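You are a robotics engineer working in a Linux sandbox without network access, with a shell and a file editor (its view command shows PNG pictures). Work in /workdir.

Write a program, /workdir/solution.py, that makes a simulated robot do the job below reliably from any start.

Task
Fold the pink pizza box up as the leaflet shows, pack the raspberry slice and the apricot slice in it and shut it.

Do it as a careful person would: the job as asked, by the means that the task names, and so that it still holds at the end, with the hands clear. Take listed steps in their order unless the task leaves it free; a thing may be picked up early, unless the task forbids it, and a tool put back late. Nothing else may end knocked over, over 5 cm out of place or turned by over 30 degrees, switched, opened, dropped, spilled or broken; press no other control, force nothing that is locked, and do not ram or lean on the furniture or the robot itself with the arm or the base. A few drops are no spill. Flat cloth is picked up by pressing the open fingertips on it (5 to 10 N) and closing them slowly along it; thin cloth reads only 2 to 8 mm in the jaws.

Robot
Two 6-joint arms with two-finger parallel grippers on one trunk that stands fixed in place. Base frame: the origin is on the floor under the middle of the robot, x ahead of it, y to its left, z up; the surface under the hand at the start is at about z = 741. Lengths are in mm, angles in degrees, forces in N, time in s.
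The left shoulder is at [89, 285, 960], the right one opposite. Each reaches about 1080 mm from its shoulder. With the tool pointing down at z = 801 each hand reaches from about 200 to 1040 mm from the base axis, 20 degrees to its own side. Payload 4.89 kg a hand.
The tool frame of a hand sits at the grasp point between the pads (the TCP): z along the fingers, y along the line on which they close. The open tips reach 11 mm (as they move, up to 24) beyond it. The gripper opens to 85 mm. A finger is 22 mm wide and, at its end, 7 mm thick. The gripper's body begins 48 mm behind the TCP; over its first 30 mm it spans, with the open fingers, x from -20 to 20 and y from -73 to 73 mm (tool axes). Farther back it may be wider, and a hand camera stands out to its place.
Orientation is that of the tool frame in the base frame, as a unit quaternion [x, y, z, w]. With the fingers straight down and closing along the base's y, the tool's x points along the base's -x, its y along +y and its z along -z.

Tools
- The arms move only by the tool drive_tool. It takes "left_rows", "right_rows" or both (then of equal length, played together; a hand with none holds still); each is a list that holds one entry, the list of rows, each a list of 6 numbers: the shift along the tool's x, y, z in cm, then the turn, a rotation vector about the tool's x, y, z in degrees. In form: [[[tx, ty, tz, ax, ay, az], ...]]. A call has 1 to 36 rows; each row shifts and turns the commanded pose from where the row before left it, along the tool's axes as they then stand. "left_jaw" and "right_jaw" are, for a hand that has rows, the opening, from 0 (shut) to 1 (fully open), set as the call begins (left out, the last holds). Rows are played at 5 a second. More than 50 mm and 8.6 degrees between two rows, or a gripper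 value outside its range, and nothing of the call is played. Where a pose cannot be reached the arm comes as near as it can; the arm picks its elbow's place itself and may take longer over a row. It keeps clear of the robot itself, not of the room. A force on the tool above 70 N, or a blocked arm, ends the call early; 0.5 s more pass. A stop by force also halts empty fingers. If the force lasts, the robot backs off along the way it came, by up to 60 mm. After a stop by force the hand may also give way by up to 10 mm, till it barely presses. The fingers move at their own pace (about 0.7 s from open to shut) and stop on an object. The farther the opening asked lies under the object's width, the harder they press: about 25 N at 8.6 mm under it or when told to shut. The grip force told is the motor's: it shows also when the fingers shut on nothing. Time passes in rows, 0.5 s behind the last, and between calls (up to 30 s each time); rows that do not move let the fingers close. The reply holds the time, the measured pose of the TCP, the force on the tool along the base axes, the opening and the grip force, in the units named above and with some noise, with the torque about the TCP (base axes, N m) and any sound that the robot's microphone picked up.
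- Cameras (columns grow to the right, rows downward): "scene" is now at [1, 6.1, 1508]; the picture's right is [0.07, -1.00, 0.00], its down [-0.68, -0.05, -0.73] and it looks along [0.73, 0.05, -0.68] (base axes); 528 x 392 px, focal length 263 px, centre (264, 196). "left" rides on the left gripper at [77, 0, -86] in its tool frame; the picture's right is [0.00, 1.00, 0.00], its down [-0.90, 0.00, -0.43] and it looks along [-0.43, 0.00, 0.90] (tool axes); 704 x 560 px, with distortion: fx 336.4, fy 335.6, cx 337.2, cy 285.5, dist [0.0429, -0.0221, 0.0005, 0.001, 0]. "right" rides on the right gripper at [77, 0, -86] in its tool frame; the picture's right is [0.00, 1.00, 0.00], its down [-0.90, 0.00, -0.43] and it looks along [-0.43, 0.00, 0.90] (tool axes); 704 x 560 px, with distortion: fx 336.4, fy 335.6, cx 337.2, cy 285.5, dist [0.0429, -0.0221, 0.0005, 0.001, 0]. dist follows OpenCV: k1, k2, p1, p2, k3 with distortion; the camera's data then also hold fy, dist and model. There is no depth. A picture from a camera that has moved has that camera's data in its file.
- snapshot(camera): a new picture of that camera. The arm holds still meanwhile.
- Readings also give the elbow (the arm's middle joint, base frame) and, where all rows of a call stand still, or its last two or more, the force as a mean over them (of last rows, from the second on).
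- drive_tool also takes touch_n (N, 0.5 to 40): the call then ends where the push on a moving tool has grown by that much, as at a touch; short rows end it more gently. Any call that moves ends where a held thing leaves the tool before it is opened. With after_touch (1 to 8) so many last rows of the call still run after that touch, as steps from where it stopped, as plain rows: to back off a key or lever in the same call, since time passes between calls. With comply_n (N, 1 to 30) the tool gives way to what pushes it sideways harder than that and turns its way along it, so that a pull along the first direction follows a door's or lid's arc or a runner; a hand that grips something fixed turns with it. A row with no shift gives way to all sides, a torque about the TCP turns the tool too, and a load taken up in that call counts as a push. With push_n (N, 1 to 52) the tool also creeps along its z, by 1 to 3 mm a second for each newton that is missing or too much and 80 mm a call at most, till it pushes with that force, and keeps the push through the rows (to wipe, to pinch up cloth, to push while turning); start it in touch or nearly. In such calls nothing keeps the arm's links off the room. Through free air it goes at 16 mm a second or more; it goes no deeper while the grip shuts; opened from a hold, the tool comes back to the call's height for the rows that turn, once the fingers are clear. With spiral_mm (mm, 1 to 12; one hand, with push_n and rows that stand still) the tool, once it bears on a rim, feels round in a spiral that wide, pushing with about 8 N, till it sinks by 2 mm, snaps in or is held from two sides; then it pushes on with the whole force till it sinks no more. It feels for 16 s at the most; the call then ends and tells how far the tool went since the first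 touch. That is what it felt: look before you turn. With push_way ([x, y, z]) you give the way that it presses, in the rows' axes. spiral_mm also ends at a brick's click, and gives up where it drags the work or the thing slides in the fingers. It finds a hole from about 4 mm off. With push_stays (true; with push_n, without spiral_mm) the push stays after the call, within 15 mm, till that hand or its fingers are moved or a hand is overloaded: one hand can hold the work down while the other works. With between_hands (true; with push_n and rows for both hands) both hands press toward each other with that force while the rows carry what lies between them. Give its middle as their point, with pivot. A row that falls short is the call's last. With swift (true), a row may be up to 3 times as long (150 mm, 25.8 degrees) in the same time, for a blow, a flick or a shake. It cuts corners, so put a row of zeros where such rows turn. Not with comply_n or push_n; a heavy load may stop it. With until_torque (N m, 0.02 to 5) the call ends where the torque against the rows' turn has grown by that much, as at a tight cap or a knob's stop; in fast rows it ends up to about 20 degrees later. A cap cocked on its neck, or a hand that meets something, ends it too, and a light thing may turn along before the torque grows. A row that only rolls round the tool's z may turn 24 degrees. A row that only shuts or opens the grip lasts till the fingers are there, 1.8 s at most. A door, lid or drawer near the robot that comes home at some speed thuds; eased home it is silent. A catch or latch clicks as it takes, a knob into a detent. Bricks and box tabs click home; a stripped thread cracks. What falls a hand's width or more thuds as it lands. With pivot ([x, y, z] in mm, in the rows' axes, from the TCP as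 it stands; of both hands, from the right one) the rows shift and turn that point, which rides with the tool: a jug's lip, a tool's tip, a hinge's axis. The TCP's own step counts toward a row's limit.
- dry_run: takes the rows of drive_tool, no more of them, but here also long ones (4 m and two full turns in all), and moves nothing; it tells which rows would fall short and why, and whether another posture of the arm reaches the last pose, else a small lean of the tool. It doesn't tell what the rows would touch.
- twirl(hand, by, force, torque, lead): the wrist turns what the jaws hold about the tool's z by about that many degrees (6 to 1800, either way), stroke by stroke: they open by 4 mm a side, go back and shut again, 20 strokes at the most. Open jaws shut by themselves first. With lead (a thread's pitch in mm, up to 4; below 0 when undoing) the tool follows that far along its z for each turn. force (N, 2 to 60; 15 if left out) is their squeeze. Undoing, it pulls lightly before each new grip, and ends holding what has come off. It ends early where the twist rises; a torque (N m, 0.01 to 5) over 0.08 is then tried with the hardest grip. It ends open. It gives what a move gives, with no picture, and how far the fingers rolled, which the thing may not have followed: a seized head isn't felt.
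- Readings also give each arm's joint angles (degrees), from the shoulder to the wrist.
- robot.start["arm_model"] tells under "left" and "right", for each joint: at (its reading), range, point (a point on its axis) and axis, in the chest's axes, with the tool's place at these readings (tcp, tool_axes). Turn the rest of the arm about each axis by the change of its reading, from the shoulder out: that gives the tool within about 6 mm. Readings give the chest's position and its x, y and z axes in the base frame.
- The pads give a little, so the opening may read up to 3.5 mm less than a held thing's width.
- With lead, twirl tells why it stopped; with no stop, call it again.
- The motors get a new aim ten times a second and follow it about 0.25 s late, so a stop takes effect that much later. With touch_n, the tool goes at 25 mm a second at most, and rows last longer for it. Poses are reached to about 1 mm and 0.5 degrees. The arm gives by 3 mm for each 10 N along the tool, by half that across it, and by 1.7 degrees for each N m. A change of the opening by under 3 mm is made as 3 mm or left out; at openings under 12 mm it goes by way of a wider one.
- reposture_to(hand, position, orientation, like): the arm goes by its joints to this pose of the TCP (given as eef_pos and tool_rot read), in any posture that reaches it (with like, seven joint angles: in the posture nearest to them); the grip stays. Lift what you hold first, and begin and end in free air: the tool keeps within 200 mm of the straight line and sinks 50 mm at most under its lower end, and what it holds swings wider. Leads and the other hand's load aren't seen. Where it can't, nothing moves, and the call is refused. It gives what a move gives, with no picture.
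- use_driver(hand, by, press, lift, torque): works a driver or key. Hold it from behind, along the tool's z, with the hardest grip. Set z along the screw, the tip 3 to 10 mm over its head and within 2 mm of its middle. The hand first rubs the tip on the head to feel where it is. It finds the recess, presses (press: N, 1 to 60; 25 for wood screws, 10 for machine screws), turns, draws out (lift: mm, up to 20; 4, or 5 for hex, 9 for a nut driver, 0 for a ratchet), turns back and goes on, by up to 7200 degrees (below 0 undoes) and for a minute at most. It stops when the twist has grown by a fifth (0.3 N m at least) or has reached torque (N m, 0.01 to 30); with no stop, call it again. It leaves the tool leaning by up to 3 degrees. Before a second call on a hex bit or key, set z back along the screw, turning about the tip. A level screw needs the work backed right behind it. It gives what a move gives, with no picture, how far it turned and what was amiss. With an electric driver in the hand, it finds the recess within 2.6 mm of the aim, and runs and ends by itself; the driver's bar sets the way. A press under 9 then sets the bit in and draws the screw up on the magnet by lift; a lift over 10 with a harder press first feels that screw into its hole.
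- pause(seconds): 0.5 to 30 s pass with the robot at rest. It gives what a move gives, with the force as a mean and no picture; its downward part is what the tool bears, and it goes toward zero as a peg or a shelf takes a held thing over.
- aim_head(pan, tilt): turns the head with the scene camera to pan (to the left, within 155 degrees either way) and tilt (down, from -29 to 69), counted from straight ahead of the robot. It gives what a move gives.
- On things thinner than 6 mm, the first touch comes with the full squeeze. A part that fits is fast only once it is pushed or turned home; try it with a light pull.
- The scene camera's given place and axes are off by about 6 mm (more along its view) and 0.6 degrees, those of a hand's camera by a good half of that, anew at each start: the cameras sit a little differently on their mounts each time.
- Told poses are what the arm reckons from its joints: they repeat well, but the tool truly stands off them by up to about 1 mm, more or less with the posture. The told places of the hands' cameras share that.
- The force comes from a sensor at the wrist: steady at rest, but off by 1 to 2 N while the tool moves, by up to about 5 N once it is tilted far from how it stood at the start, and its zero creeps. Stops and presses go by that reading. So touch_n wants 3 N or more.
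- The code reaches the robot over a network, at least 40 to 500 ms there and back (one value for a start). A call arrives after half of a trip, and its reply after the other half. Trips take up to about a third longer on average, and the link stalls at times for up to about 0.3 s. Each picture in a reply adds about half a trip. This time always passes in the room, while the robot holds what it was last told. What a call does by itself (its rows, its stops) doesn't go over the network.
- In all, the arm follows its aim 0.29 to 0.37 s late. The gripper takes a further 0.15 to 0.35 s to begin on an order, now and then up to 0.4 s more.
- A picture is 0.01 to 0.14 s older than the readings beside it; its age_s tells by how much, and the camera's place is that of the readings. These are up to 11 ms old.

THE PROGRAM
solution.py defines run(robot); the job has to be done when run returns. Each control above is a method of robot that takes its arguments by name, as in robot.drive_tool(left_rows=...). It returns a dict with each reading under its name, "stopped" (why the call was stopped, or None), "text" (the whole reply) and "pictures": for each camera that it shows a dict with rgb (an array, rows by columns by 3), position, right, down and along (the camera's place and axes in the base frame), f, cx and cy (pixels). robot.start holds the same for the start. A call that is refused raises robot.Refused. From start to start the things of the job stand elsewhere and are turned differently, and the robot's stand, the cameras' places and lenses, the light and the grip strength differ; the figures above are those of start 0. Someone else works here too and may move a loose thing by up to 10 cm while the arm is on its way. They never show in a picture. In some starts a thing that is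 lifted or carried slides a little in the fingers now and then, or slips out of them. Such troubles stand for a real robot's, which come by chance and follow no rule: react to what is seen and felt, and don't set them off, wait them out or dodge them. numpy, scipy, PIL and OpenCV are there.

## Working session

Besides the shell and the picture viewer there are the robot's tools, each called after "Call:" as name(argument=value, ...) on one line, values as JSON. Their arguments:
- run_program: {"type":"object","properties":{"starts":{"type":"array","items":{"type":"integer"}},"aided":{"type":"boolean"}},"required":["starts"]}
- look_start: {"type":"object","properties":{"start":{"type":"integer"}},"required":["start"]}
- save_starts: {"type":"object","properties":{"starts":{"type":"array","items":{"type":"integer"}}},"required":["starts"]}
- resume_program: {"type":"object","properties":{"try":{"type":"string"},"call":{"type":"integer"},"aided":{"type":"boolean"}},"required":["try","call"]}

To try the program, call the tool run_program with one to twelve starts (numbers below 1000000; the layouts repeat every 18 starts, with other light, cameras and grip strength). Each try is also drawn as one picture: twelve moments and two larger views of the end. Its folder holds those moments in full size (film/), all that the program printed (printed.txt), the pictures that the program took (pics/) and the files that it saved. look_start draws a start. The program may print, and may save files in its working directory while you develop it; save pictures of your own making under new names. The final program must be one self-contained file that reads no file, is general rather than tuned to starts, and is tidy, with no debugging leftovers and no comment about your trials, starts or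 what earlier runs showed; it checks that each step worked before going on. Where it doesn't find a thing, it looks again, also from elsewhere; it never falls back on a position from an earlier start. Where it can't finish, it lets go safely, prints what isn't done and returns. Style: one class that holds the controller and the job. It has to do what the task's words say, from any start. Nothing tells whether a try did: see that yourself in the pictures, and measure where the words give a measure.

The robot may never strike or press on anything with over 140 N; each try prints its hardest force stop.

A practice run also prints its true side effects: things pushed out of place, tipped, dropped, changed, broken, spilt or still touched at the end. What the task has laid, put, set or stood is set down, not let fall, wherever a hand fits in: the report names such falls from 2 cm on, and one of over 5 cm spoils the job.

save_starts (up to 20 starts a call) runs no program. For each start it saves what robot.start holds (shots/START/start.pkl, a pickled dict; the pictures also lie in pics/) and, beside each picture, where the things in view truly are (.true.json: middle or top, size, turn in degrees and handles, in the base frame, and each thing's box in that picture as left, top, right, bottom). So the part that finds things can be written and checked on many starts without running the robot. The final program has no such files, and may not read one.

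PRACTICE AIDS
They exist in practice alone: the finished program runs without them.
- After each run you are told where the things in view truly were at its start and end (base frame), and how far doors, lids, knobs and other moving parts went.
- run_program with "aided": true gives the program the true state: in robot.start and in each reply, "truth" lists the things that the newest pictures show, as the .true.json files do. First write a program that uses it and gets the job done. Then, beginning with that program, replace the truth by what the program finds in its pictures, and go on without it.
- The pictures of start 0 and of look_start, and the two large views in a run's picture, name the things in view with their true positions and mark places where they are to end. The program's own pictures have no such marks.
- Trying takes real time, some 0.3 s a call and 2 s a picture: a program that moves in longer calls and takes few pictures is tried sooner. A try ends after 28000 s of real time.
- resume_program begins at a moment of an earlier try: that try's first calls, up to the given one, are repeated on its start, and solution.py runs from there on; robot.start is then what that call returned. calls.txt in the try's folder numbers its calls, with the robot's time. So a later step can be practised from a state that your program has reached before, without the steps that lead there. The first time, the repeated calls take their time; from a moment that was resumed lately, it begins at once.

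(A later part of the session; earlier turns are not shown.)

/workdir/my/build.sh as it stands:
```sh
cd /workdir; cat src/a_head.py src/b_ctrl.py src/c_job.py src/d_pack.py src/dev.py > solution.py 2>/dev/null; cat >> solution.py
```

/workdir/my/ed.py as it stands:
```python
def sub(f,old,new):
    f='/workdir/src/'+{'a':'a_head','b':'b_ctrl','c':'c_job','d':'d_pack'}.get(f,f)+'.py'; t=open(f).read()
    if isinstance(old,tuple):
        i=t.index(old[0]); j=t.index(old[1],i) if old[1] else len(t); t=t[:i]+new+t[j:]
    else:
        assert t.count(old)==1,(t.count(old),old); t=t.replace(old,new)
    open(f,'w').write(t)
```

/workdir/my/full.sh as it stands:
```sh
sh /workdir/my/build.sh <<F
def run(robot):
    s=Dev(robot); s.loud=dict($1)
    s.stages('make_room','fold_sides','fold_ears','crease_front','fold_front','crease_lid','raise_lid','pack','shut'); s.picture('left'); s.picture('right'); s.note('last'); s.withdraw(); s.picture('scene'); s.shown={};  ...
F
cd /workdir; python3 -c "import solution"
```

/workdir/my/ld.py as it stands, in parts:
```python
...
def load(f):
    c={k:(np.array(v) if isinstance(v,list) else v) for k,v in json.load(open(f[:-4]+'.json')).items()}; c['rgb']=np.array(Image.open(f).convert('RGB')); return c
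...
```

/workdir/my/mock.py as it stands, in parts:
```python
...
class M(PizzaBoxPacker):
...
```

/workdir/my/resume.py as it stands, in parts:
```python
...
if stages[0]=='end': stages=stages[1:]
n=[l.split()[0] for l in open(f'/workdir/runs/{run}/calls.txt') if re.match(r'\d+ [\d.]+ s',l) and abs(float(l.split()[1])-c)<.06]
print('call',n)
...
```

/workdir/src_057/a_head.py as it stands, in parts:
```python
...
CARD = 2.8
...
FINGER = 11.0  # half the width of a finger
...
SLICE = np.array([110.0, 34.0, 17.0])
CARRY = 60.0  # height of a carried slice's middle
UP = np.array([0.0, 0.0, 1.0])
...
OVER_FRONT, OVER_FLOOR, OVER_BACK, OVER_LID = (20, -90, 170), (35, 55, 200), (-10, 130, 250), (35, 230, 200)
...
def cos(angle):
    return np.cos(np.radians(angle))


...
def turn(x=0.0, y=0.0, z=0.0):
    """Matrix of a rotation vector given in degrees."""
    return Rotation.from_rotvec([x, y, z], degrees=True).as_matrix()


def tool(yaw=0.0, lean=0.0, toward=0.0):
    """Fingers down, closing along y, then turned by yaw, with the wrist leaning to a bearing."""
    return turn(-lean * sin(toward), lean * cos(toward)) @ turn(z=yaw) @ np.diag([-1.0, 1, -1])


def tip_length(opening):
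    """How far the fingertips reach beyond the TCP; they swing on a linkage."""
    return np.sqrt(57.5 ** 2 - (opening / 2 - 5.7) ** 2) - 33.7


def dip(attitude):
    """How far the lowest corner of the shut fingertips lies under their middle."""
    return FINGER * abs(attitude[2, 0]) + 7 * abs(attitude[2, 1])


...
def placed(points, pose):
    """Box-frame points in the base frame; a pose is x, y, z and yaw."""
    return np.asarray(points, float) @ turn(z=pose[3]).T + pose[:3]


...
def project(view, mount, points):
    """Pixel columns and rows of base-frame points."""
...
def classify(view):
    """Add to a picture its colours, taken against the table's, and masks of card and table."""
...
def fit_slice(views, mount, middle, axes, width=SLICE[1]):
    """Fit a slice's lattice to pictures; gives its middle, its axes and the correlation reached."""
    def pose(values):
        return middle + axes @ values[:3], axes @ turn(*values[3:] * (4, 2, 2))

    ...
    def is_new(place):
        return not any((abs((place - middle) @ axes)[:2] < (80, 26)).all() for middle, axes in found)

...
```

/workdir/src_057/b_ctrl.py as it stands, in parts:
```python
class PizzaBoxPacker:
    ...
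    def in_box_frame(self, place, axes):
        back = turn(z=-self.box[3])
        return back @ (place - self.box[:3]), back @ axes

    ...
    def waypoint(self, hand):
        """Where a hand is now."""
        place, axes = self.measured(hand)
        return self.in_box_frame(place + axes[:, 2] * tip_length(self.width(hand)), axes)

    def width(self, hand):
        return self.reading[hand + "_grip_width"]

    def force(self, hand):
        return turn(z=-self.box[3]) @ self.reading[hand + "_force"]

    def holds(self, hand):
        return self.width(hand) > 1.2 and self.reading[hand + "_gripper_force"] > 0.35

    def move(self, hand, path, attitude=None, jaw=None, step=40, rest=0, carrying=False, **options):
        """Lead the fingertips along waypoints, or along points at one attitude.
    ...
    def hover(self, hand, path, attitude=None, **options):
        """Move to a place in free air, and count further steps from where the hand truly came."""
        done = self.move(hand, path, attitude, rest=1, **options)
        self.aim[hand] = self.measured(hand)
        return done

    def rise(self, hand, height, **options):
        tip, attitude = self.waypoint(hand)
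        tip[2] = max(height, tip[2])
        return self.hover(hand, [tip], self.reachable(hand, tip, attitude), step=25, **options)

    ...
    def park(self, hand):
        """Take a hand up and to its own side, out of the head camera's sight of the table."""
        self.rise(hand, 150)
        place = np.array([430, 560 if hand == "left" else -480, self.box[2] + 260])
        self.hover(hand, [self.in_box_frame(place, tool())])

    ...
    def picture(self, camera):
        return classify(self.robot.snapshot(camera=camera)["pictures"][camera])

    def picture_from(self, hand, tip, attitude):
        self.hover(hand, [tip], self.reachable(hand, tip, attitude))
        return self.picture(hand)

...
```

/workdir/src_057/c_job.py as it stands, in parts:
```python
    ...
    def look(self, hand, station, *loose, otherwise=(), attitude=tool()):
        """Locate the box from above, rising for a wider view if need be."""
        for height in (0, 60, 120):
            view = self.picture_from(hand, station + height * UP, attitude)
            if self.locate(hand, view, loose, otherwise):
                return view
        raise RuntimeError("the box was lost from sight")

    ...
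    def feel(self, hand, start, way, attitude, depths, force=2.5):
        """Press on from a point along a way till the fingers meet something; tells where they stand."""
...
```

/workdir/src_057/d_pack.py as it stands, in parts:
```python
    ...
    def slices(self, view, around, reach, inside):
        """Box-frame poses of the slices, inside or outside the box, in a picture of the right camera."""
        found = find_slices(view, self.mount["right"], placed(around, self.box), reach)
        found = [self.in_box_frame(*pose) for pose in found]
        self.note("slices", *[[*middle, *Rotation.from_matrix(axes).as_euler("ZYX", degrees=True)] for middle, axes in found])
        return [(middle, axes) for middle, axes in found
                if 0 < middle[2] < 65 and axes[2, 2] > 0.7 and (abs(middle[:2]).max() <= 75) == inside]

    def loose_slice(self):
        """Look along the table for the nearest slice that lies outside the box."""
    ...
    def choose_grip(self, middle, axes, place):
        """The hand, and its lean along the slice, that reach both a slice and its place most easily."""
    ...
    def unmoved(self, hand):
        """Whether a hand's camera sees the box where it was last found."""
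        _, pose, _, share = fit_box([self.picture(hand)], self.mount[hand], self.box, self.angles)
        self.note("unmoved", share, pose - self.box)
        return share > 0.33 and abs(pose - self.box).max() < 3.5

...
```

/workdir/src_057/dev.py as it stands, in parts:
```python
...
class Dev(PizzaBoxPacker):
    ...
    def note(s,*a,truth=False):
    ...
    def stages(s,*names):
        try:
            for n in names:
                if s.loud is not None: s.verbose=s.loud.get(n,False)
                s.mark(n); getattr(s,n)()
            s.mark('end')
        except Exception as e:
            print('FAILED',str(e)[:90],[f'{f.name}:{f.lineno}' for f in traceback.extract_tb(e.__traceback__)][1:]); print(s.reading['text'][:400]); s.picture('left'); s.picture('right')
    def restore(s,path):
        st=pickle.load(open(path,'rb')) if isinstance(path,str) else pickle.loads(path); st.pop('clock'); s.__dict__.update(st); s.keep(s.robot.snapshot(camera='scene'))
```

View /workdir/pics/t2034.png

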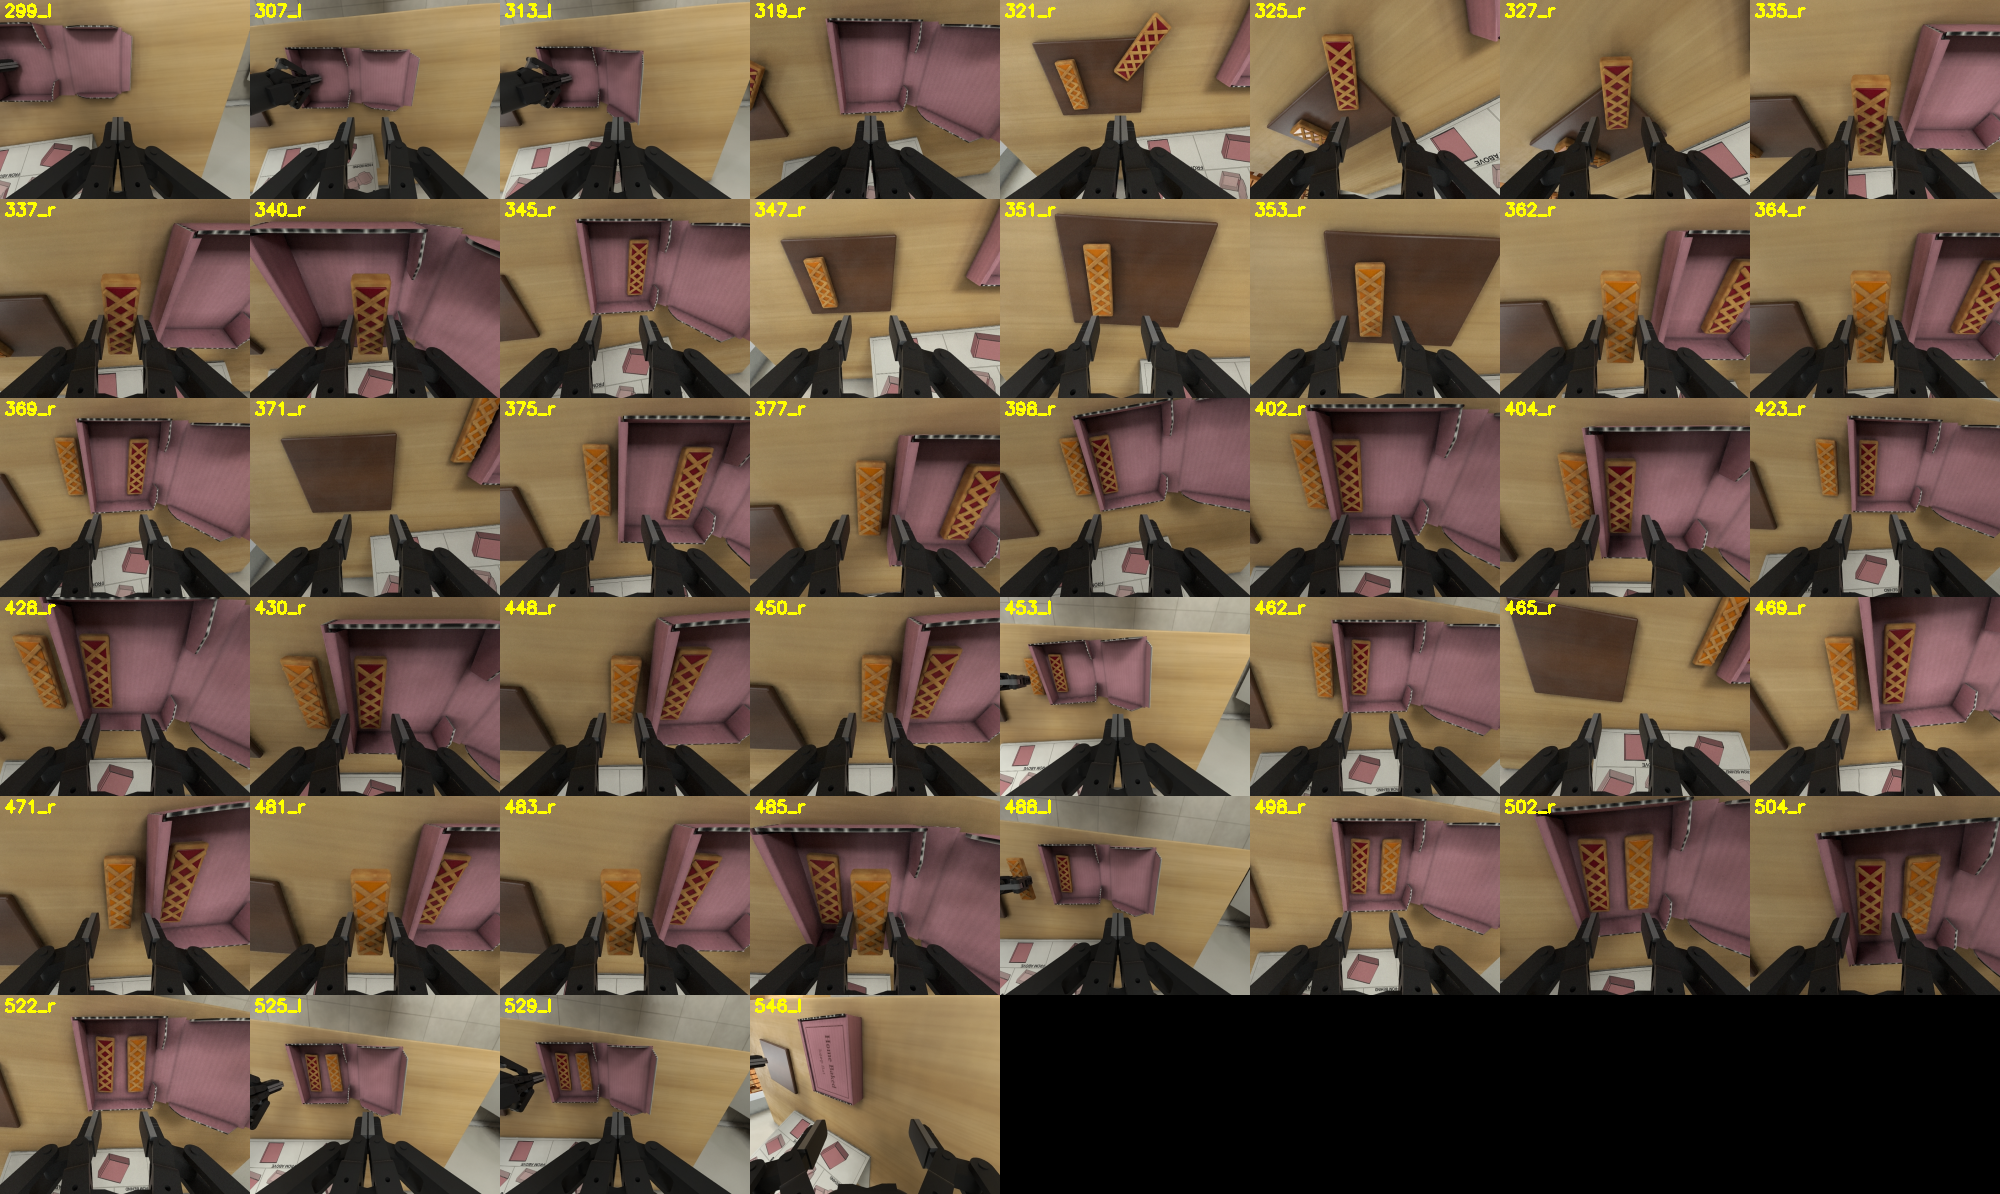

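```bash
cd /workdir/my && python3 - <<'E'
from ed import sub
sub('d','''    def pick(self, hand''','''    def draw_clear(self, hand, middle, axes, attitude):
        """Draw a slice off the front wall with a light fingertip, if that leaves no room for a finger.

        Tells whether it had to.
        """
        side = np.sign(middle[1] + 66)
        lack = 4.5 + 35 * abs(axes[1, 1]) + FINGER * abs(axes[1, 0]) - abs(middle[1] + 66)
        if lack < 0 or abs(middle[0]) > 100 or middle[2] > 35:
            return False
        top = middle + (SLICE[2] / 2 / axes[2, 2] + dip(attitude)) * UP
        self.hover(hand, [top + 45 * UP] * 5 + [top + 10 * UP], attitude, jaw=0, step=15)
        top = self.feel(hand, top + 5 * UP, -UP, attitude, np.arange(4, 14, 1.0), 2.2)
        tip, _ = self.in_box_frame(self.aim[hand][0] + self.aim[hand][1][:, 2] * tip_length(0), attitude)
        self.move(hand, [tip + (0, side * (lack + 6), 0)], attitude, step=3, rest=2)
        self.note("drawn", lack, self.force(hand))
        self.rise(hand, 70)
        return True

    def pick(self, hand''')
sub('d','''        attitude = axes @ grip
        tip = found''','''        attitude = axes @ grip
        if self.draw_clear(hand, found, axes, attitude):
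            return False
        tip = found''')
E
cat > drop.py <<'E'
import os,sys,pickle,subprocess,re
run,drops=sys.argv[1],sys.argv[2]
b=open(f'/workdir/runs/{run}/state_pack.pkl','rb').read(); c=pickle.loads(b)['clock']
print('call',[l.split()[0] for l in open(f'/workdir/runs/{run}/calls.txt') if re.match(r'\d+ [\d.]+ s',l) and abs(float(l.split()[1])-c)<.06])
subprocess.run(['sh','/workdir/my/build.sh'],input=f"""
class Drop(Dev):
    drops={drops}
    def put(s,hand,place,grip):
        y=s.drops.pop(0) if s.drops else None
        if y is None: return super().put(hand,place,grip)
        level=(FINGER*abs(grip[2,0])-5.5)*UP
        s.hover(hand,[level+(0,-120,CARRY),level+(0,y,CARRY)],grip,step=20); s.note('DROP',y)
def run(robot):
    s=Drop(robot); s.verbose=False; s.restore({b!r})
    s.stages('pack'); s.stages('pack','shut')
""",text=True)
E
cd ..; python3 my/drop.py 055_start2024 "[-97,-41,None,-84,-50]"
```

```text
call ['262']
```

Call:
resume_program(try="055_start2024", call=262, aided=true)

```text
start 2024: the program ran to its end; ended at 859 s after 145 calls; force stops 0; side effects: raspberry slice was let fall 5 cm into its place; picture: runs/058_start2024/film.png
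truly, at the start (base frame, mm): pink pizza box middle [793.0, 204.0, 750.0], turned 16.0 degrees; raspberry slice middle [714.0, -50.0, 769.0], turned -134.0 degrees; pink pizza box inside top [792.0, 206.0, 752.0], turned 16.0 degrees; apricot slice middle [801.0, -128.0, 769.0], turned 6.0 degrees; pink pizza box left back ear middle [672.0, 262.0, 750.0], turned to 0.0 degrees (shut 90.0, open 0.0); pink pizza box left lid wing middle [658.0, 348.0, 750.0], turned to 0.0 degrees (shut 90.0, open 0.0); pink pizza box left side middle [695.0, 177.0, 750.0], turned to 0.0 degrees (shut 90.0, open 0.0); pink pizza box lid middle [747.0, 370.0, 750.0], turned to 0.0 degrees (shut 90.0, open 0.0); pink pizza box back wall middle [769.0, 290.0, 750.0], turned to -0.0 degrees (shut 90.0, open 0.0); pink pizza box lid flap middle [726.0, 446.0, 750.0], turned to 0.0 degrees (shut 90.0, open 0.0); pink pizza box left front ear middle [720.0, 90.0, 750.0], turned to -0.0 degrees (shut 90.0, open 0.0); pink pizza box right lid wing middle [834.0, 397.0, 750.0], turned to 0.0 degrees (shut 90.0, open 0.0); pink pizza box right back ear middle [866.0, 316.0, 750.0], turned to 0.0 degrees (shut 90.0, open 0.0); pink pizza box front wall middle [817.0, 119.0, 750.0], turned to -0.0 degrees (shut 90.0, open 0.0); pink pizza box right side middle [890.0, 231.0, 750.0], turned to 0.0 degrees (shut 90.0, open 0.0); pink pizza box wall top middle [823.0, 97.0, 750.0], turned to 0.0 degrees (shut 90.0, open 0.0)
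truly, at the end (base frame, mm): pink pizza box middle [723.0, 228.0, 750.0], turned 3.0 degrees; pink pizza box wall top middle [726.0, 162.0, 790.0], turned to 86.9 degrees (shut 90.0, open 0.0); pink pizza box front wall middle [726.0, 159.0, 770.0], turned to 89.2 degrees (shut 90.0, open 0.0); pink pizza box lid flap middle [726.0, 171.0, 775.0], turned to 86.1 degrees (shut 90.0, open 0.0); pink pizza box inner wall middle [726.0, 166.0, 771.0], turned to 92.1 degrees (shut 90.0, open 0.0); pink pizza box left front ear middle [668.0, 160.0, 770.0], turned to 89.5 degrees (shut 90.0, open 0.0); pink pizza box back wall middle [719.0, 299.0, 770.0], turned to 86.7 degrees (shut 90.0, open 0.0); pink pizza box lid middle [722.0, 236.0, 790.0], turned to 93.0 degrees (shut 90.0, open 0.0); pink pizza box left back ear middle [660.0, 291.0, 770.0], turned to 89.2 degrees (shut 90.0, open 0.0); pink pizza box left lid wing middle [645.0, 229.0, 775.0], turned to 89.6 degrees (shut 90.0, open 0.0); pink pizza box right lid wing middle [799.0, 237.0, 775.0], turned to 90.2 degrees (shut 90.0, open 0.0); pink pizza box left side middle [641.0, 224.0, 770.0], turned to 88.9 degrees (shut 90.0, open 0.0); pink pizza box right side middle [804.0, 233.0, 770.0], turned to 88.9 degrees (shut 90.0, open 0.0); pastry board middle [799.0, -83.0, 755.0], turned -87.0 degrees; box leaflet middle [1060.0, 187.0, 882.0], turned -99.0 degrees; folded green t-shirt middle [828.0, 487.0, 473.0], turned -88.0 degrees
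truly, parts that move: pink pizza box left back ear turns from 90 (shut) to 0 (open) degrees: 0 at the start, -78.9 to 149.6 on the way, 89.2 at the end; pink pizza box left lid wing turns from 90 (shut) to 0 (open) degrees: 0 at the start, 0 to 163.6 on the way, 89.6 at the end; pink pizza box left side turns from 90 (shut) to 0 (open) degrees: 0 at the start, 0 to 160.8 on the way, 88.9 at the end; pink pizza box lid turns from 90 (shut) to 0 (open) degrees: 0 at the start, -1.4 to 93 on the way, 93 at the end; pink pizza box back wall turns from 90 (shut) to 0 (open) degrees: -0 at the start, -0.4 to 90.7 on the way, 86.7 at the end; pink pizza box lid flap turns from 90 (shut) to 0 (open) degrees: 0 at the start, 0 to 103.4 on the way, 86.1 at the end; pink pizza box left front ear turns from 90 (shut) to 0 (open) degrees: -0 at the start, -78.9 to 168.5 on the way, 89.5 at the end; pink pizza box right lid wing turns from 90 (shut) to 0 (open) degrees: 0 at the start, 0 to 163.2 on the way, 90.2 at the end
```

```bash
cd /workdir && sed -n '1,/== shut/p' runs/058_start2024/log.txt | grep -vE "unmoved|look|choice|slices  $" | cut -c1-125
```

```text
== pack 604.7
616.6  slices [61.3 -355.9 19.2 2.5 1.3 -1] [-22.5 -272.7 20.8 43 4.2 0.17] | nW=89.6
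624.6  close 0.95 [-0.2 0.25 0.68] [-22.7 -272.5 21.5] [42.9 1.6 -0.4]  
629  down [0.54 0.77 0.1]  
635.9  grip 32 32.4 1.6 [0.61 0.17 -0.2]  
640.6  DROP -97  
649.8  slices [61.1 -355.7 19.4 2.6 1.2 -0.6] [0.06 -94.8 6.3 1.8 0.78 0.5]  
657.7  close 0.94 [0.46 -1.5 2.9] [0.53 -96.3 9.2] [1.1 1.3 -0.2]  
669.7  feel 7 [0.82 0.23 -6.5] [-0 -0.2 2.4]  
672.2  drawn 9.4 [0.46 1.2 2.4]  
682.5  slices [61.4 -355.7 19.2 2.6 1.2 -0.9] [0.53 -110 6.7 1.9 0.9 2.7]  
690.1  close 0.95 [0.29 -1.5 2.6] [0.82 -111.6 9.2] [1.1 1.4 -0.1]  
694.3  down [0.69 -0.2 0.2]  
701.1  grip 32 31.2 2.5 [1.4 -0.4 0.7]  
705.3  DROP -41  
710.9  slices [-0.6 -40.6 12.1 0.24 2.6 -0.9]  
718.2  close 0.92 [0.34 0.18 -0.7] [-0.3 -40.4 11.4] [0.31 1.2 -0.3]  
730.2  feel 7 [0.06 0.2 -6.3] [0.06 -0.7 3.2]  
732.9  drawn 14 [1.6 -2 2.8]  
739.8  slices [-1 -28.9 11.9 0.99 2.6 -0.6]  
744  slices [61.2 -363.3 19 2.7 1 -0.5]  
752.1  close 0.45  
759.6  slices [-1.2 -28.9 11.8 0.95 2.4 -0.6]  
763.8  slices [83.6 -286 23.1 3.8 2.7 -0.3]  
771.3  close 0.92 [1.2 -0.4 -1.9] [84.8 -286.3 21.2] [3.9 1.2 -0.2]  
775.8  down [0.67 -0.5 -0.1]  
782.6  grip 32 32.4 1.4 [-0 -0.6 0]  
787.3  held 0.85 [0.02 -119.4 60.5] [0.4 -1.2 0.36] 1.2  
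796.4  put [0.59 -0.2 -0.5] 1.1  
802.7  slices [-1.1 -29 11.8 1 2.5 -0.6] [1.7 27.1 8 0.42 0.68 -1.6]  
== end 802.7
== pack 802.7
807.3  slices [-1.2 -28.9 12 0.98 2.3 -0.4] [1.6 27 8.6 0.39 0.79 -1.7]  
== shut 807.3
```

```bash
cd /workdir/my && python3 - <<'E'
from ed import sub
sub('d',('''    def put(self''','''    # ----- Shutting'''),'''    def put(self, hand, place, grip):
        """Carry the held slice just over the front wall and set it down. Tells whether it got there."""
        def carry(middle, step=20):
            return self.hover(hand, [middle + level], grip, step=step, carrying=True)

        level = (FINGER * abs(grip[2, 0]) - 5.5) * UP
        before, over = np.array([0, -120, CARRY]), np.array([*place[:2], CARRY])
        if not carry(before):
            return False
        *pose, match = fit_slice([self.picture(hand)], self.mount[hand], placed(before, self.box),
                                 turn(z=self.box[3]), self.width(hand))
        (middle, axes), (tip, attitude) = self.in_box_frame(*pose), self.waypoint(hand)
        self.note("held", match, middle, Rotation.from_matrix(axes).as_euler("ZYX", degrees=True), self.reading[hand + "_gripper_force"])
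        if match > 0.7:  # allow for how the slice hangs between the fingers
            droop = SLICE[0] / 2 * abs(axes[2, 0]) + CARRY - middle[2]
            if np.linalg.norm(middle - before) > 4 or axes[0, 0] < cos(4):
                level, grip = (tip - middle) @ axes, axes.T @ attitude
                slant = self.slant(hand, (before + level, grip), (over + level, grip))
                grip, droop = slant @ grip, SLICE[0] / 2 * abs(slant[2, 0]) + 2
            before[2] = over[2] = CARRY + max(droop, 0)
        for stop in (before, over):
            if not carry(stop):
                return False
            if not self.unmoved(hand):
                if not carry(before):
                    return False
                self.look("left", OVER_BACK)
                if hand == "right":
                    self.park("left")
                if not (carry(before) and carry(over)):
                    return False
                break
        return carry(place, step=6) and self.holds(hand)

    def pack(self):
        """Move slices till one has been set down, and is seen lying, at each of two places in the box."""
        def lies_at(pose, place):
            return (abs(pose[0] - place) < (16, 8, 10)).all() and abs(pose[1][0, 0]) > cos(8)

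        places, laid = [(0, y, CARD + SLICE[2] / 2) for y in (29, -25)], []
        self.park("left")
        for _ in range(12):
            view = self.look("right", (10, -20, 150))
            inside = self.slices(view, places[0], 100, inside=True)
            laid = [place for place in laid if any(lies_at(pose, place) for pose in inside)]
            vacant = np.array([place for place in places if place not in laid])
            if not len(vacant):
                return
            astray = [pose for pose in inside if not any(lies_at(pose, place) for place in laid)]
            middle, axes = max(astray, key=lambda pose: pose[0][2]) if astray else self.loose_slice()
            hand, axes, grip = self.choose_grip(middle, axes, vacant[0])
            self.note("choice", hand, np.degrees(np.arcsin(abs(grip[2, 0]))))
            if hand == "left":
                self.park("right")
            if self.pick(hand, middle, axes, grip) and self.put(hand, vacant[0], grip):
                self.note("put", self.force(hand), self.reading[hand + "_gripper_force"])
                laid.append(tuple(vacant[0]))
            self.move(hand, [self.waypoint(hand)], jaw=40, rest=6)
            self.rise(hand, 200 if hand == "left" else 110)
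            if hand == "left":
                self.park("left")
        raise RuntimeError("the slices could not be packed")

''')
sub('d','attitude), jaw=44)','attitude), jaw=42.5)')
sub('d','jaw=39.5, rest=5','jaw=39, rest=5')
sub('d','4.5 + 35 * abs','4.5 + 34 * abs')
E
cd ..; python3 my/drop.py 055_start2024 "[-84,None,-50,-66,-77,-57]"
```

```text
call ['262']
```

Call:
resume_program(try="055_start2024", call=262, aided=true)

```text
start 2024: the program ran to its end; ended at 997 s after 258 calls; force stops 0; side effects: raspberry slice was let fall 2 cm into its place; picture: runs/059_start2024/film.png
truly, at the start (base frame, mm): pink pizza box middle [793.0, 204.0, 750.0], turned 16.0 degrees; raspberry slice middle [714.0, -50.0, 769.0], turned -134.0 degrees; pink pizza box inside top [792.0, 206.0, 752.0], turned 16.0 degrees; apricot slice middle [801.0, -128.0, 769.0], turned 6.0 degrees; pink pizza box left back ear middle [672.0, 262.0, 750.0], turned to 0.0 degrees (shut 90.0, open 0.0); pink pizza box left lid wing middle [658.0, 348.0, 750.0], turned to 0.0 degrees (shut 90.0, open 0.0); pink pizza box left side middle [695.0, 177.0, 750.0], turned to 0.0 degrees (shut 90.0, open 0.0); pink pizza box lid middle [747.0, 370.0, 750.0], turned to 0.0 degrees (shut 90.0, open 0.0); pink pizza box back wall middle [769.0, 290.0, 750.0], turned to -0.0 degrees (shut 90.0, open 0.0); pink pizza box lid flap middle [726.0, 446.0, 750.0], turned to 0.0 degrees (shut 90.0, open 0.0); pink pizza box left front ear middle [720.0, 90.0, 750.0], turned to -0.0 degrees (shut 90.0, open 0.0); pink pizza box right lid wing middle [834.0, 397.0, 750.0], turned to 0.0 degrees (shut 90.0, open 0.0); pink pizza box right back ear middle [866.0,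 316.0, 750.0], turned to 0.0 degrees (shut 90.0, open 0.0); pink pizza box front wall middle [817.0, 119.0, 750.0], turned to -0.0 degrees (shut 90.0, open 0.0); pink pizza box right side middle [890.0, 231.0, 750.0], turned to 0.0 degrees (shut 90.0, open 0.0); pink pizza box wall top middle [823.0, 97.0, 750.0], turned to 0.0 degrees (shut 90.0, open 0.0)
truly, at the end (base frame, mm): pink pizza box middle [722.0, 224.0, 750.0], turned 3.0 degrees; raspberry slice middle [727.0, 134.0, 766.0], turned -178.0 degrees; pink pizza box inside top [722.0, 225.0, 752.0], turned 3.0 degrees; apricot slice middle [801.0, -128.0, 769.0], turned 6.0 degrees; pink pizza box wall top middle [725.0, 158.0, 790.0], turned to 86.9 degrees (shut 90.0, open 0.0); pink pizza box inner wall middle [725.0, 162.0, 771.0], turned to 92.1 degrees (shut 90.0, open 0.0); pink pizza box front wall middle [726.0, 155.0, 770.0], turned to 89.2 degrees (shut 90.0, open 0.0); pink pizza box right side middle [804.0, 228.0, 770.0], turned to 88.6 degrees (shut 90.0, open 0.0); pink pizza box left side middle [640.0, 220.0, 770.0], turned to 88.6 degrees (shut 90.0, open 0.0); pink pizza box right back ear middle [778.0, 295.0, 770.0], turned to 83.9 degrees (shut 90.0, open 0.0); pink pizza box back wall middle [718.0, 307.0, 764.0], turned to 41.6 degrees (shut 90.0, open 0.0); pink pizza box left back ear middle [659.0, 289.0, 770.0], turned to 83.9 degrees (shut 90.0, open 0.0); pink pizza box right lid wing middle [792.0, 355.0, 838.0], turned to 91.0 degrees (shut 90.0, open 0.0); pink pizza box lid middle [715.0, 361.0, 827.0], turned to 11.1 degrees (shut 90.0, open 0.0); pink pizza box left lid wing middle [638.0, 347.0, 838.0], turned to 89.6 degrees (shut 90.0, open 0.0); pink pizza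 box lid flap middle [713.0, 398.0, 893.0], turned to 43.1 degrees (shut 90.0, open 0.0)
truly, parts that move: pink pizza box left back ear turns from 90 (shut) to 0 (open) degrees: 0 at the start, 0 to 83.9 on the way, 83.9 at the end; pink pizza box left lid wing turns from 90 (shut) to 0 (open) degrees: 0 at the start, 0 to 89.6 on the way, 89.6 at the end; pink pizza box left side turns from 90 (shut) to 0 (open) degrees: 0 at the start, 0 to 88.6 on the way, 88.6 at the end; pink pizza box lid turns from 90 (shut) to 0 (open) degrees: 0 at the start, 0 to 11.1 on the way, 11.1 at the end; pink pizza box back wall turns from 90 (shut) to 0 (open) degrees: -0 at the start, -0 to 41.7 on the way, 41.6 at the end; pink pizza box lid flap turns from 90 (shut) to 0 (open) degrees: 0 at the start, 0 to 43.1 on the way, 43.1 at the end; pink pizza box left front ear turns from 90 (shut) to 0 (open) degrees: -0 at the start, -0 to 89.5 on the way, 89.5 at the end; pink pizza box right lid wing turns from 90 (shut) to 0 (open) degrees: 0 at the start, 0 to 91 on the way, 91 at the end
```

```bash
cd /workdir && sed -n '1,/== shut/p' runs/059_start2024/log.txt | grep -E "^[0-9=F]" | grep -vE "unmoved|look|choice|slices  $| down | grip " | cut -c1-115 | head -70
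```

```text
== pack 604.7
616.6  slices [60.8 -355.9 19.3 2.5 1.2 -0.8] [4.4 -247.4 34.7 43.7 -22.2 -3.2]  
622.9  close 0.66  
632.9  slices [61.4 -355.9 18.8 2.7 1 -0.8] [-22.7 -272.7 20.3 43 3.9 0.18]  
640.7  close 0.95 [0.19 0.22 0.79] [-22.5 -272.5 21.1] [43 1.2 -0.4]  
655.9  DROP -84  
664.7  slices [61.4 -356.2 19.1 2.7 0.91 -0.9] [18.1 -99.7 11.5 -10.2 -11.1 -6.8]  
670.5  close 0.37  
680  slices [61.4 -356 19.1 2.6 1.1 -0.7] [18.2 -99.4 11 -9.9 -10.8 -7.1]  
685.7  close 0.13  
695.1  slices [61.7 -356.1 18.8 2.7 1 -0.6] [18.3 -99.7 11 -9.7 -10.7 -7.5]  
700.8  close 0.12  
710.2  slices [62 -356 18.9 2.7 0.96 -1] [18.4 -99.5 11 -10 -11 -7.5]  
715.9  close 0.35  
725.3  slices [61.8 -356.4 19.1 2.7 1 -0.8] [18.3 -99.7 10.9 -9.5 -10.4 -6.9]  
731  close 0.13  
740.5  slices [61.6 -356.1 19.2 2.6 1.2 -0.8] [18.2 -99.8 11 -10 -11 -7.3]  
746.1  close 0.36  
755.6  slices [61.3 -356.2 18.8 2.7 1 -1] [17.9 -99.7 11 -10.2 -11.3 -6.9]  
761.2  close 0.13  
770.6  slices [61.9 -355.8 19 2.7 0.99 -0.9] [18.3 -99.3 11 -10 -10.9 -6.9]  
776.3  close 0.25  
785.6  slices [61.7 -355.8 19.4 2.6 1.2 -0.6] [18.3 -99.1 10.9 -9.7 -10.5 -6.8]  
791.3  close 0.13  
800.7  slices [61.6 -356.2 19 2.7 1 -1.1] [18.4 -99.3 10.8 -9.8 -10.7 -7]  
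806.4  close 0.13  
FAILED the slices could not be packed ['pack:1168']
== pack 810.9
819.1  slices [61.3 -356 18.9 2.6 1.1 -0.8] [18.2 -99.5 10.9 -9.8 -10.8 -7.5]  
824.9  close 0.13  
834.3  slices [61.5 -356.3 18.7 2.7 0.96 -1.2] [18.2 -99.6 11.1 -10.2 -11.1 -6.9]  
840.1  close 0.32  
849.6  slices [61.7 -356.1 19.1 2.6 1.1 -0.7] [18.3 -99.7 11.2 -10.3 -11.3 -7.2]  
855.5  close 0.34  
864.9  slices [61.4 -356.3 19.3 2.5 1.2 -0.8] [18.4 -99.4 10.6 -10 -11 -7.3]  
870.7  close 0.34  
880.1  slices [61.4 -355.5 19.2 2.6 1.2 -0.7] [18.1 -99.1 11.1 -10 -10.9 -6.9]  
885.8  close 0.13  
895.2  slices [61.9 -355.6 19.1 2.7 1.1 -0.9] [18.5 -98.8 10.7 -9.5 -10.3 -7.2]  
900.9  close 0.13  
910.3  slices [61.2 -355.9 19.2 2.6 1.1 -0.8] [18 -99.6 11.4 -9.8 -10.7 -7]  
916  close 0.36  
925.5  slices [62 -356.2 18.9 2.7 1 -0.8] [18.5 -99.9 11.3 -10 -11 -6.9]  
931.2  close 0.37  
940.6  slices [61.8 -355.7 19.2 2.6 1.3 -0.8] [18.5 -99 10.6 -9.8 -10.7 -6.4]  
946.3  close 0.13  
955.8  slices [61.4 -356.1 19.4 2.6 1.2 -1] [18.2 -99.5 11.3 -10.1 -11 -6.9]  
961.5  close 0.13  
970.9  slices [62 -355.7 18.9 2.7 1.1 -0.8] [18.5 -98.8 10.5 -9.9 -10.9 -6.9]  
976.6  close 0.34  
986  slices [61.3 -355.4 18.9 2.6 1.1 -0.8] [18.1 -98.9 11 -9.8 -10.5 -6.7]  
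991.8  close 0.35  
FAILED the slices could not be packed ['pack:1168']
```

```bash
cd /workdir && ls runs/059_start2024/v0[01]*.pkl | sed 's/.*\///' | tr '\n' ' '; python3 - <<'E'
import pickle,cv2,numpy as np
ims=[]
for n in (3,10,11):
    d=pickle.load(open(f'runs/059_start2024/v{n:03d}_right.pkl','rb')); ims.append(cv2.resize(np.asarray(d['view']['rgb'])[...,::-1],(528,420))); print(n,d['truth'].get('raspberry slice'))
cv2.imwrite('pics/t59.png',np.hstack(ims))
E
```

```text
v001_right.pkl v002_right.pkl v003_right.pkl v004_right.pkl v005_right.pkl v006_right.pkl v007_right.pkl v008_right.pkl v009_right.pkl v010_right.pkl v011_right.pkl v012_right.pkl v013_right.pkl v014_right.pkl v015_right.pkl v016_right.pkl v017_right.pkl v018_right.pkl v019_right.pkl 3 {'name': 'raspberry slice', 'centre': [714.0, -50.0, 769.0], 'size': [110.0, 34.0, 17.0], 'yaw': -134.0, 'tilt': 0, 'foot_top_z': [761.0, 778.0]}
10 {'name': 'raspberry slice', 'centre': [727.0, 134.0, 766.0], 'size': [110.0, 34.0, 17.0], 'yaw': -178.0, 'tilt': 90, 'foot_top_z': [749.0, 783.0]}
11 {'name': 'raspberry slice', 'centre': [727.0, 134.0, 766.0], 'size': [110.0, 34.0, 17.0], 'yaw': -178.0, 'tilt': 90, 'foot_top_z': [749.0, 783.0]}
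```

View /workdir/pics/t59.png

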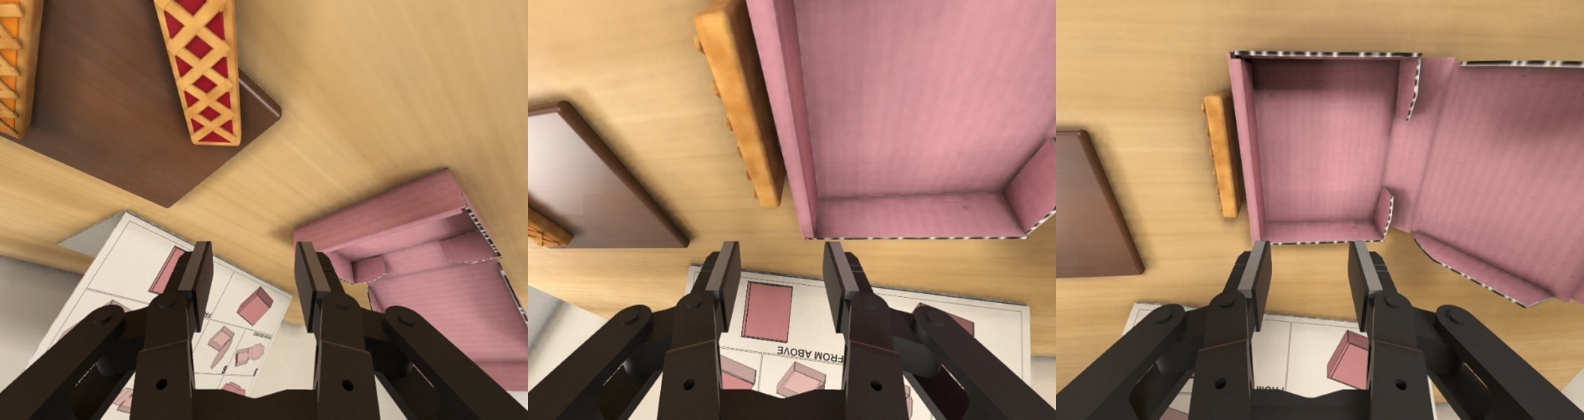

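```bash
cd /workdir/my && python3 - <<'E'
from ed import sub
sub('a','''def find_slices(''','''def settle_slice(views, mount, middle, axes):
    """The best fit from a guess and from the neighbouring crosses, as the lattice repeats itself."""
    fits = [fit_slice(views, mount, middle + 18 * step * axes[:, 0], axes) for step in range(-2, 3)]
    return max(fits, key=lambda fit: fit[2])


def find_slices(''')
sub('a',('''        if is_new(place):''',None),'''        if is_new(place) and fit_slice([view], mount, place, axes)[2] > 0.6:
            place, axes, match = settle_slice([view], mount, place, axes)
            if match > 0.62 and is_new(place):
                found.append((place, axes))
    return found


''')
sub('d',('''            # The lattice repeats''','''            if match < 0.72'''),'''            *pose, match = settle_slice(views, self.mount[hand], *pose)
''')
E
sh full.sh ""
cat > t8.py <<'E'
from mock import *
from multiprocessing import Pool
import time
def one(f):
    d=pickle.load(open(f,'rb')); v=classify(d['view']); m=M(d['box']); p=m.in_box_frame(np.array(v['position']),np.eye(3))[0]
    if not(d['angles']['back']>25 and p[1]<-250 and p[2]>215): return
    t=time.process_time(); F=find_slices(v,d['mount'],placed((70,-270,20),d['box']),230); t=time.process_time()-t
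    T=[np.array(d['truth'][k]['centre']) for k in('raspberry slice','apricot slice')]
    return f.split('runs/')[1][:-10],round(t,1),[(round(min(np.linalg.norm(q-c) for c in T)),round(float(fit_slice([v],d['mount'],q,a)[2]),2)) for q,a in F if abs(m.in_box_frame(q,a)[0][:2]).max()>75]
if __name__=='__main__':
    F=sorted(glob.glob('/workdir/runs/0[45][145]_*/v0[4-9]*_right.pkl'))+[f'/workdir/runs/059_start2024/v00{n}_right.pkl' for n in (2,9)]
    with Pool(2) as P: R_=[r for r in P.map(one,F) if r]
    print(len(R_),max(r[1] for r in R_),np.percentile([x[1] for r in R_ for x in r[2]],[1,5,50]))
    for r in R_:
        if not r[2] or max(x[0] for x in r[2])>10 or min(x[1] for x in r[2])<.75 or '059' in r[0]: print(r)
E
OMP_NUM_THREADS=1 timeout 570 python3 t8.py
```

```text
72 4.6 [0.6388 0.644  0.89  ]
('041_start11/v046', 0.9, [(2, 0.9), (39, 0.67)])
('041_start2/v046', 0.9, [(2, 0.87), (2, 0.69)])
('041_start2/v051', 0.6, [(3, 0.68)])
('044_start38/v043', 0.9, [(3, 0.81), (3, 0.65)])
('044_start38/v048', 1.4, [])
('044_start40/v053', 4.0, [])
('044_start40/v054', 0.7, [(18, 0.64)])
('044_start47/v051', 3.8, [])
('044_start47/v052', 0.6, [(20, 0.66)])
('044_start50/v046', 0.9, [(19, 0.67)])
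('044_start50/v050', 0.9, [(19, 0.64)])
('044_start50/v055', 0.8, [])
('051_start117/v061', 0.7, [(4, 0.72)])
('051_start117/v069', 0.6, [(5, 0.73)])
('055_start2017/v054', 0.6, [(4, 0.73)])
('055_start2018/v053', 0.6, [(2, 0.64)])
('055_start2019/v054', 2.5, [])
('055_start2019/v055', 1.9, [])
('055_start2020/v053', 4.6, [])
('055_start2020/v054', 0.8, [(18, 0.63)])
('055_start2024/v045', 0.8, [(40, 0.65), (1, 0.92)])
('055_start2027/v052', 3.6, [])
('055_start2027/v053', 0.6, [(19, 0.65)])
('059_start2024/v002', 0.9, [(1, 0.92), (40, 0.64)])
('059_start2024/v009', 0.9, [(1, 0.92), (20, 0.65)])
```

```bash
cd /workdir/my && python3 - <<'E'
from mock import *
ims=[]
for r in ('059_start2024/v002','044_start40/v053','044_start40/v054','055_start2018/v053','044_start50/v046','055_start2019/v054'):
    d=pickle.load(open(f'/workdir/runs/{r}_right.pkl','rb')); v=classify(d['view']); m=M(d['box'])
    im=np.ascontiguousarray(np.asarray(v['rgb'])[...,::-1])
    for q,a in find_slices(v,d['mount'],placed((70,-270,20),d['box']),230):
        c=project(v,d['mount'],q+np.array([(55,17,8),(55,-17,8),(-55,-17,8),(-55,17,8)])@a.T); cv2.polylines(im,[c.round().astype(np.int32)],True,(0,255,0),2)
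    ims.append(cv2.resize(im,(440,350),interpolation=cv2.INTER_AREA))
    print(r,[m.in_box_frame(np.array(d['truth'][k]['centre']),np.eye(3))[0].round()[:2] for k in('raspberry slice','apricot slice')])
cv2.imwrite('/workdir/pics/t8.png',np.vstack([np.hstack(ims[:3]),np.hstack(ims[3:])]))
E
```

```text
059_start2024/v002 [array([ -22., -273.]), array([  60., -356.])]
044_start40/v053 [array([ -27., -315.]), array([ 3., 27.])]
044_start40/v054 [array([ -27., -315.]), array([ 3., 27.])]
055_start2018/v053 [array([ 1., 27.]), array([ 154., -331.])]
044_start50/v046 [array([ -15., -344.]), array([  43., -460.])]
055_start2019/v054 [array([ -22., -264.]), array([ 0., 26.])]
```

View /workdir/pics/t8.png

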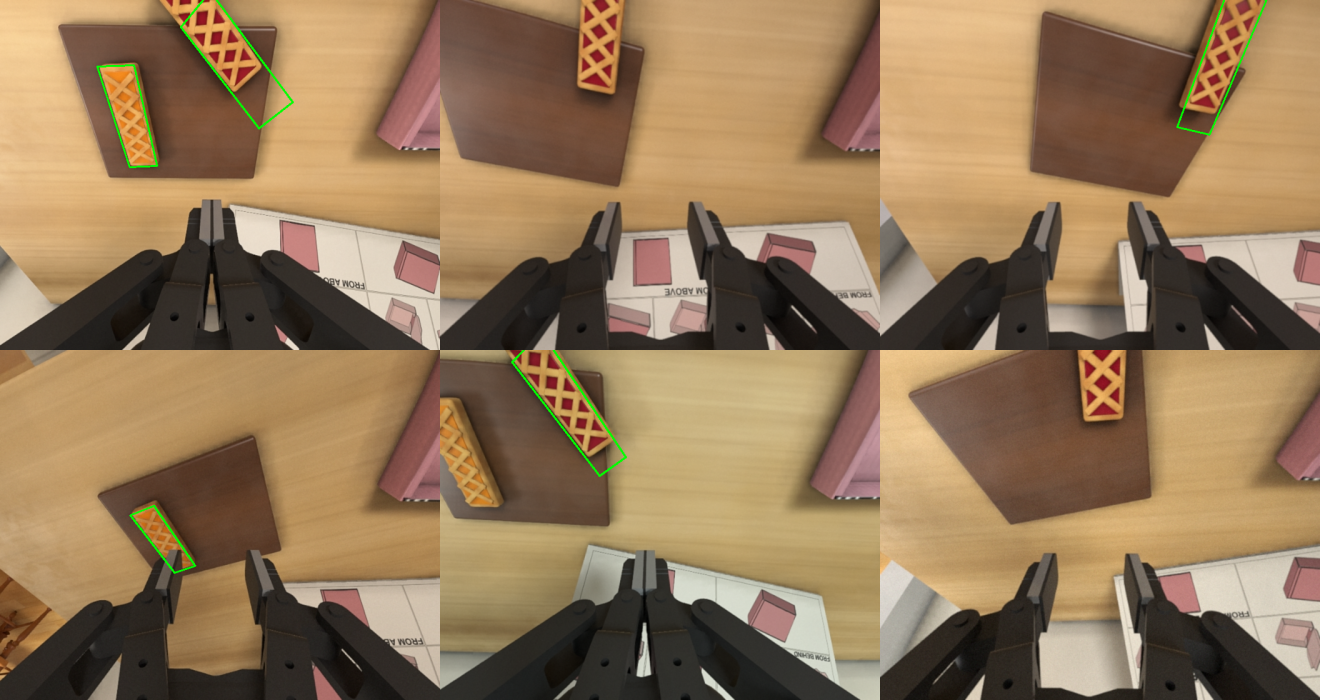

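```bash
cd /workdir/my && python3 - <<'E'
from ed import sub
sub('d',('''        """Look along the table''','''        raise RuntimeError("a slice was not found")'''),'''        """Search the table for the nearest slice outside the box, and look again from right over it."""
        for spot in ((55, -290), (50, -430), (130, -150), (-50, -200), (130, -350), (-50, -400), (40, -580)):
            middle = np.zeros(3)
            for height, reach in ((200, 230), (150, 120)):
                view = self.picture_from("right", (*spot, height), tool(0, 10, 180))
                found = self.slices(view, (*spot, 20), reach, inside=False)
                if not found:
                    break
                middle, axes = min(found, key=lambda pose: np.linalg.norm(pose[0] - middle))
                spot = middle[:2]
            else:
                return middle, axes
''')
E
cd ..; python3 my/drop.py 055_start2025 "[-100,None,-42]"; sed -n '/def draw_clear/,/def unmoved/p' src/d_pack.py | grep -v self.note
```

```text
    def draw_clear(self, hand, middle, axes, attitude):
        """Draw a slice off the front wall with a light fingertip, if that leaves no room for a finger.

        Tells whether it had to.
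        """
        side = np.sign(middle[1] + 66)
        lack = 4.5 + 34 * abs(axes[1, 1]) + FINGER * abs(axes[1, 0]) - abs(middle[1] + 66)
        if lack < 0 or abs(middle[0]) > 100 or middle[2] > 35:
            return False
        top = middle + (SLICE[2] / 2 / axes[2, 2] + dip(attitude)) * UP
        self.hover(hand, [top + 45 * UP] * 5 + [top + 10 * UP], attitude, jaw=0, step=15)
        top = self.feel(hand, top + 5 * UP, -UP, attitude, np.arange(4, 14, 1.0), 2.2)
        tip, _ = self.in_box_frame(self.aim[hand][0] + self.aim[hand][1][:, 2] * tip_length(0), attitude)
        self.move(hand, [tip + (0, side * (lack + 6), 0)], attitude, step=3, rest=2)
        self.rise(hand, 70)
        return True

    def pick(self, hand, middle, axes, grip):
        """Take a slice by its long sides, barely squeezing it. Tells whether it is held."""
        attitude = axes @ grip
        self.rise(hand, 200 if hand == "left" else 110)
        self.hover(hand, [(*middle[:2], self.waypoint(hand)[0][2])],
                   self.reachable(hand, middle + 200 * UP, attitude), jaw=42.5)
        views, pose = [], (placed(middle, self.box), turn(z=self.box[3]) @ axes)
        for offset in (axes @ (15, 30, 0) + 70 * UP, 38 * UP):
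            views.append(self.picture_from(hand, self.in_box_frame(*pose)[0] + offset, attitude))
            *pose, match = settle_slice(views, self.mount[hand], *pose)
            if match < 0.72:
                return False
        found, axes = self.in_box_frame(*pose)
        attitude = axes @ grip
        if self.draw_clear(hand, found, axes, attitude):
            return False
        tip = found + axes[:, 2] * (FINGER * abs(grip[2, 0]) - 5.5)
        tip[2] = max(tip[2], 1.5 + FINGER * abs(attitude[2, 0]) + 29 * abs(attitude[2, 1]))
        self.hover(hand, [tip + 24 * axes[:, 2]], attitude, step=15)
        self.move(hand, [tip], attitude, step=6, rest=2)
        self.move(hand, [tip], attitude, jaw=39, rest=5)
        for opening in (32, 31.5, 31, 30.3, 29.6):
            for jaw in (opening + 3.5, opening):
                self.move(hand, [tip], attitude, jaw=jaw, rest=5)
            if self.reading[hand + "_gripper_force"] > 0.85 and self.width(hand) < SLICE[1] - 1.4:
                return self.move(hand, [tip + (CARRY - found[2]) * UP], attitude, step=10, carrying=True)
        return False

    def unmoved(self, hand):Traceback (most recent call last):
  File "/workdir/my/drop.py", line 3, in <module>
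    b=open(f'/workdir/runs/{run}/state_pack.pkl','rb').read(); c=pickle.loads(b)['clock']
      ~~~~^^^^^^^^^^^^^^^^^^^^^^^^^^^^^^^^^^^^^^^^^^^^
FileNotFoundError: [Errno 2] No such file or directory: '/workdir/runs/055_start2025/state_pack.pkl'
```

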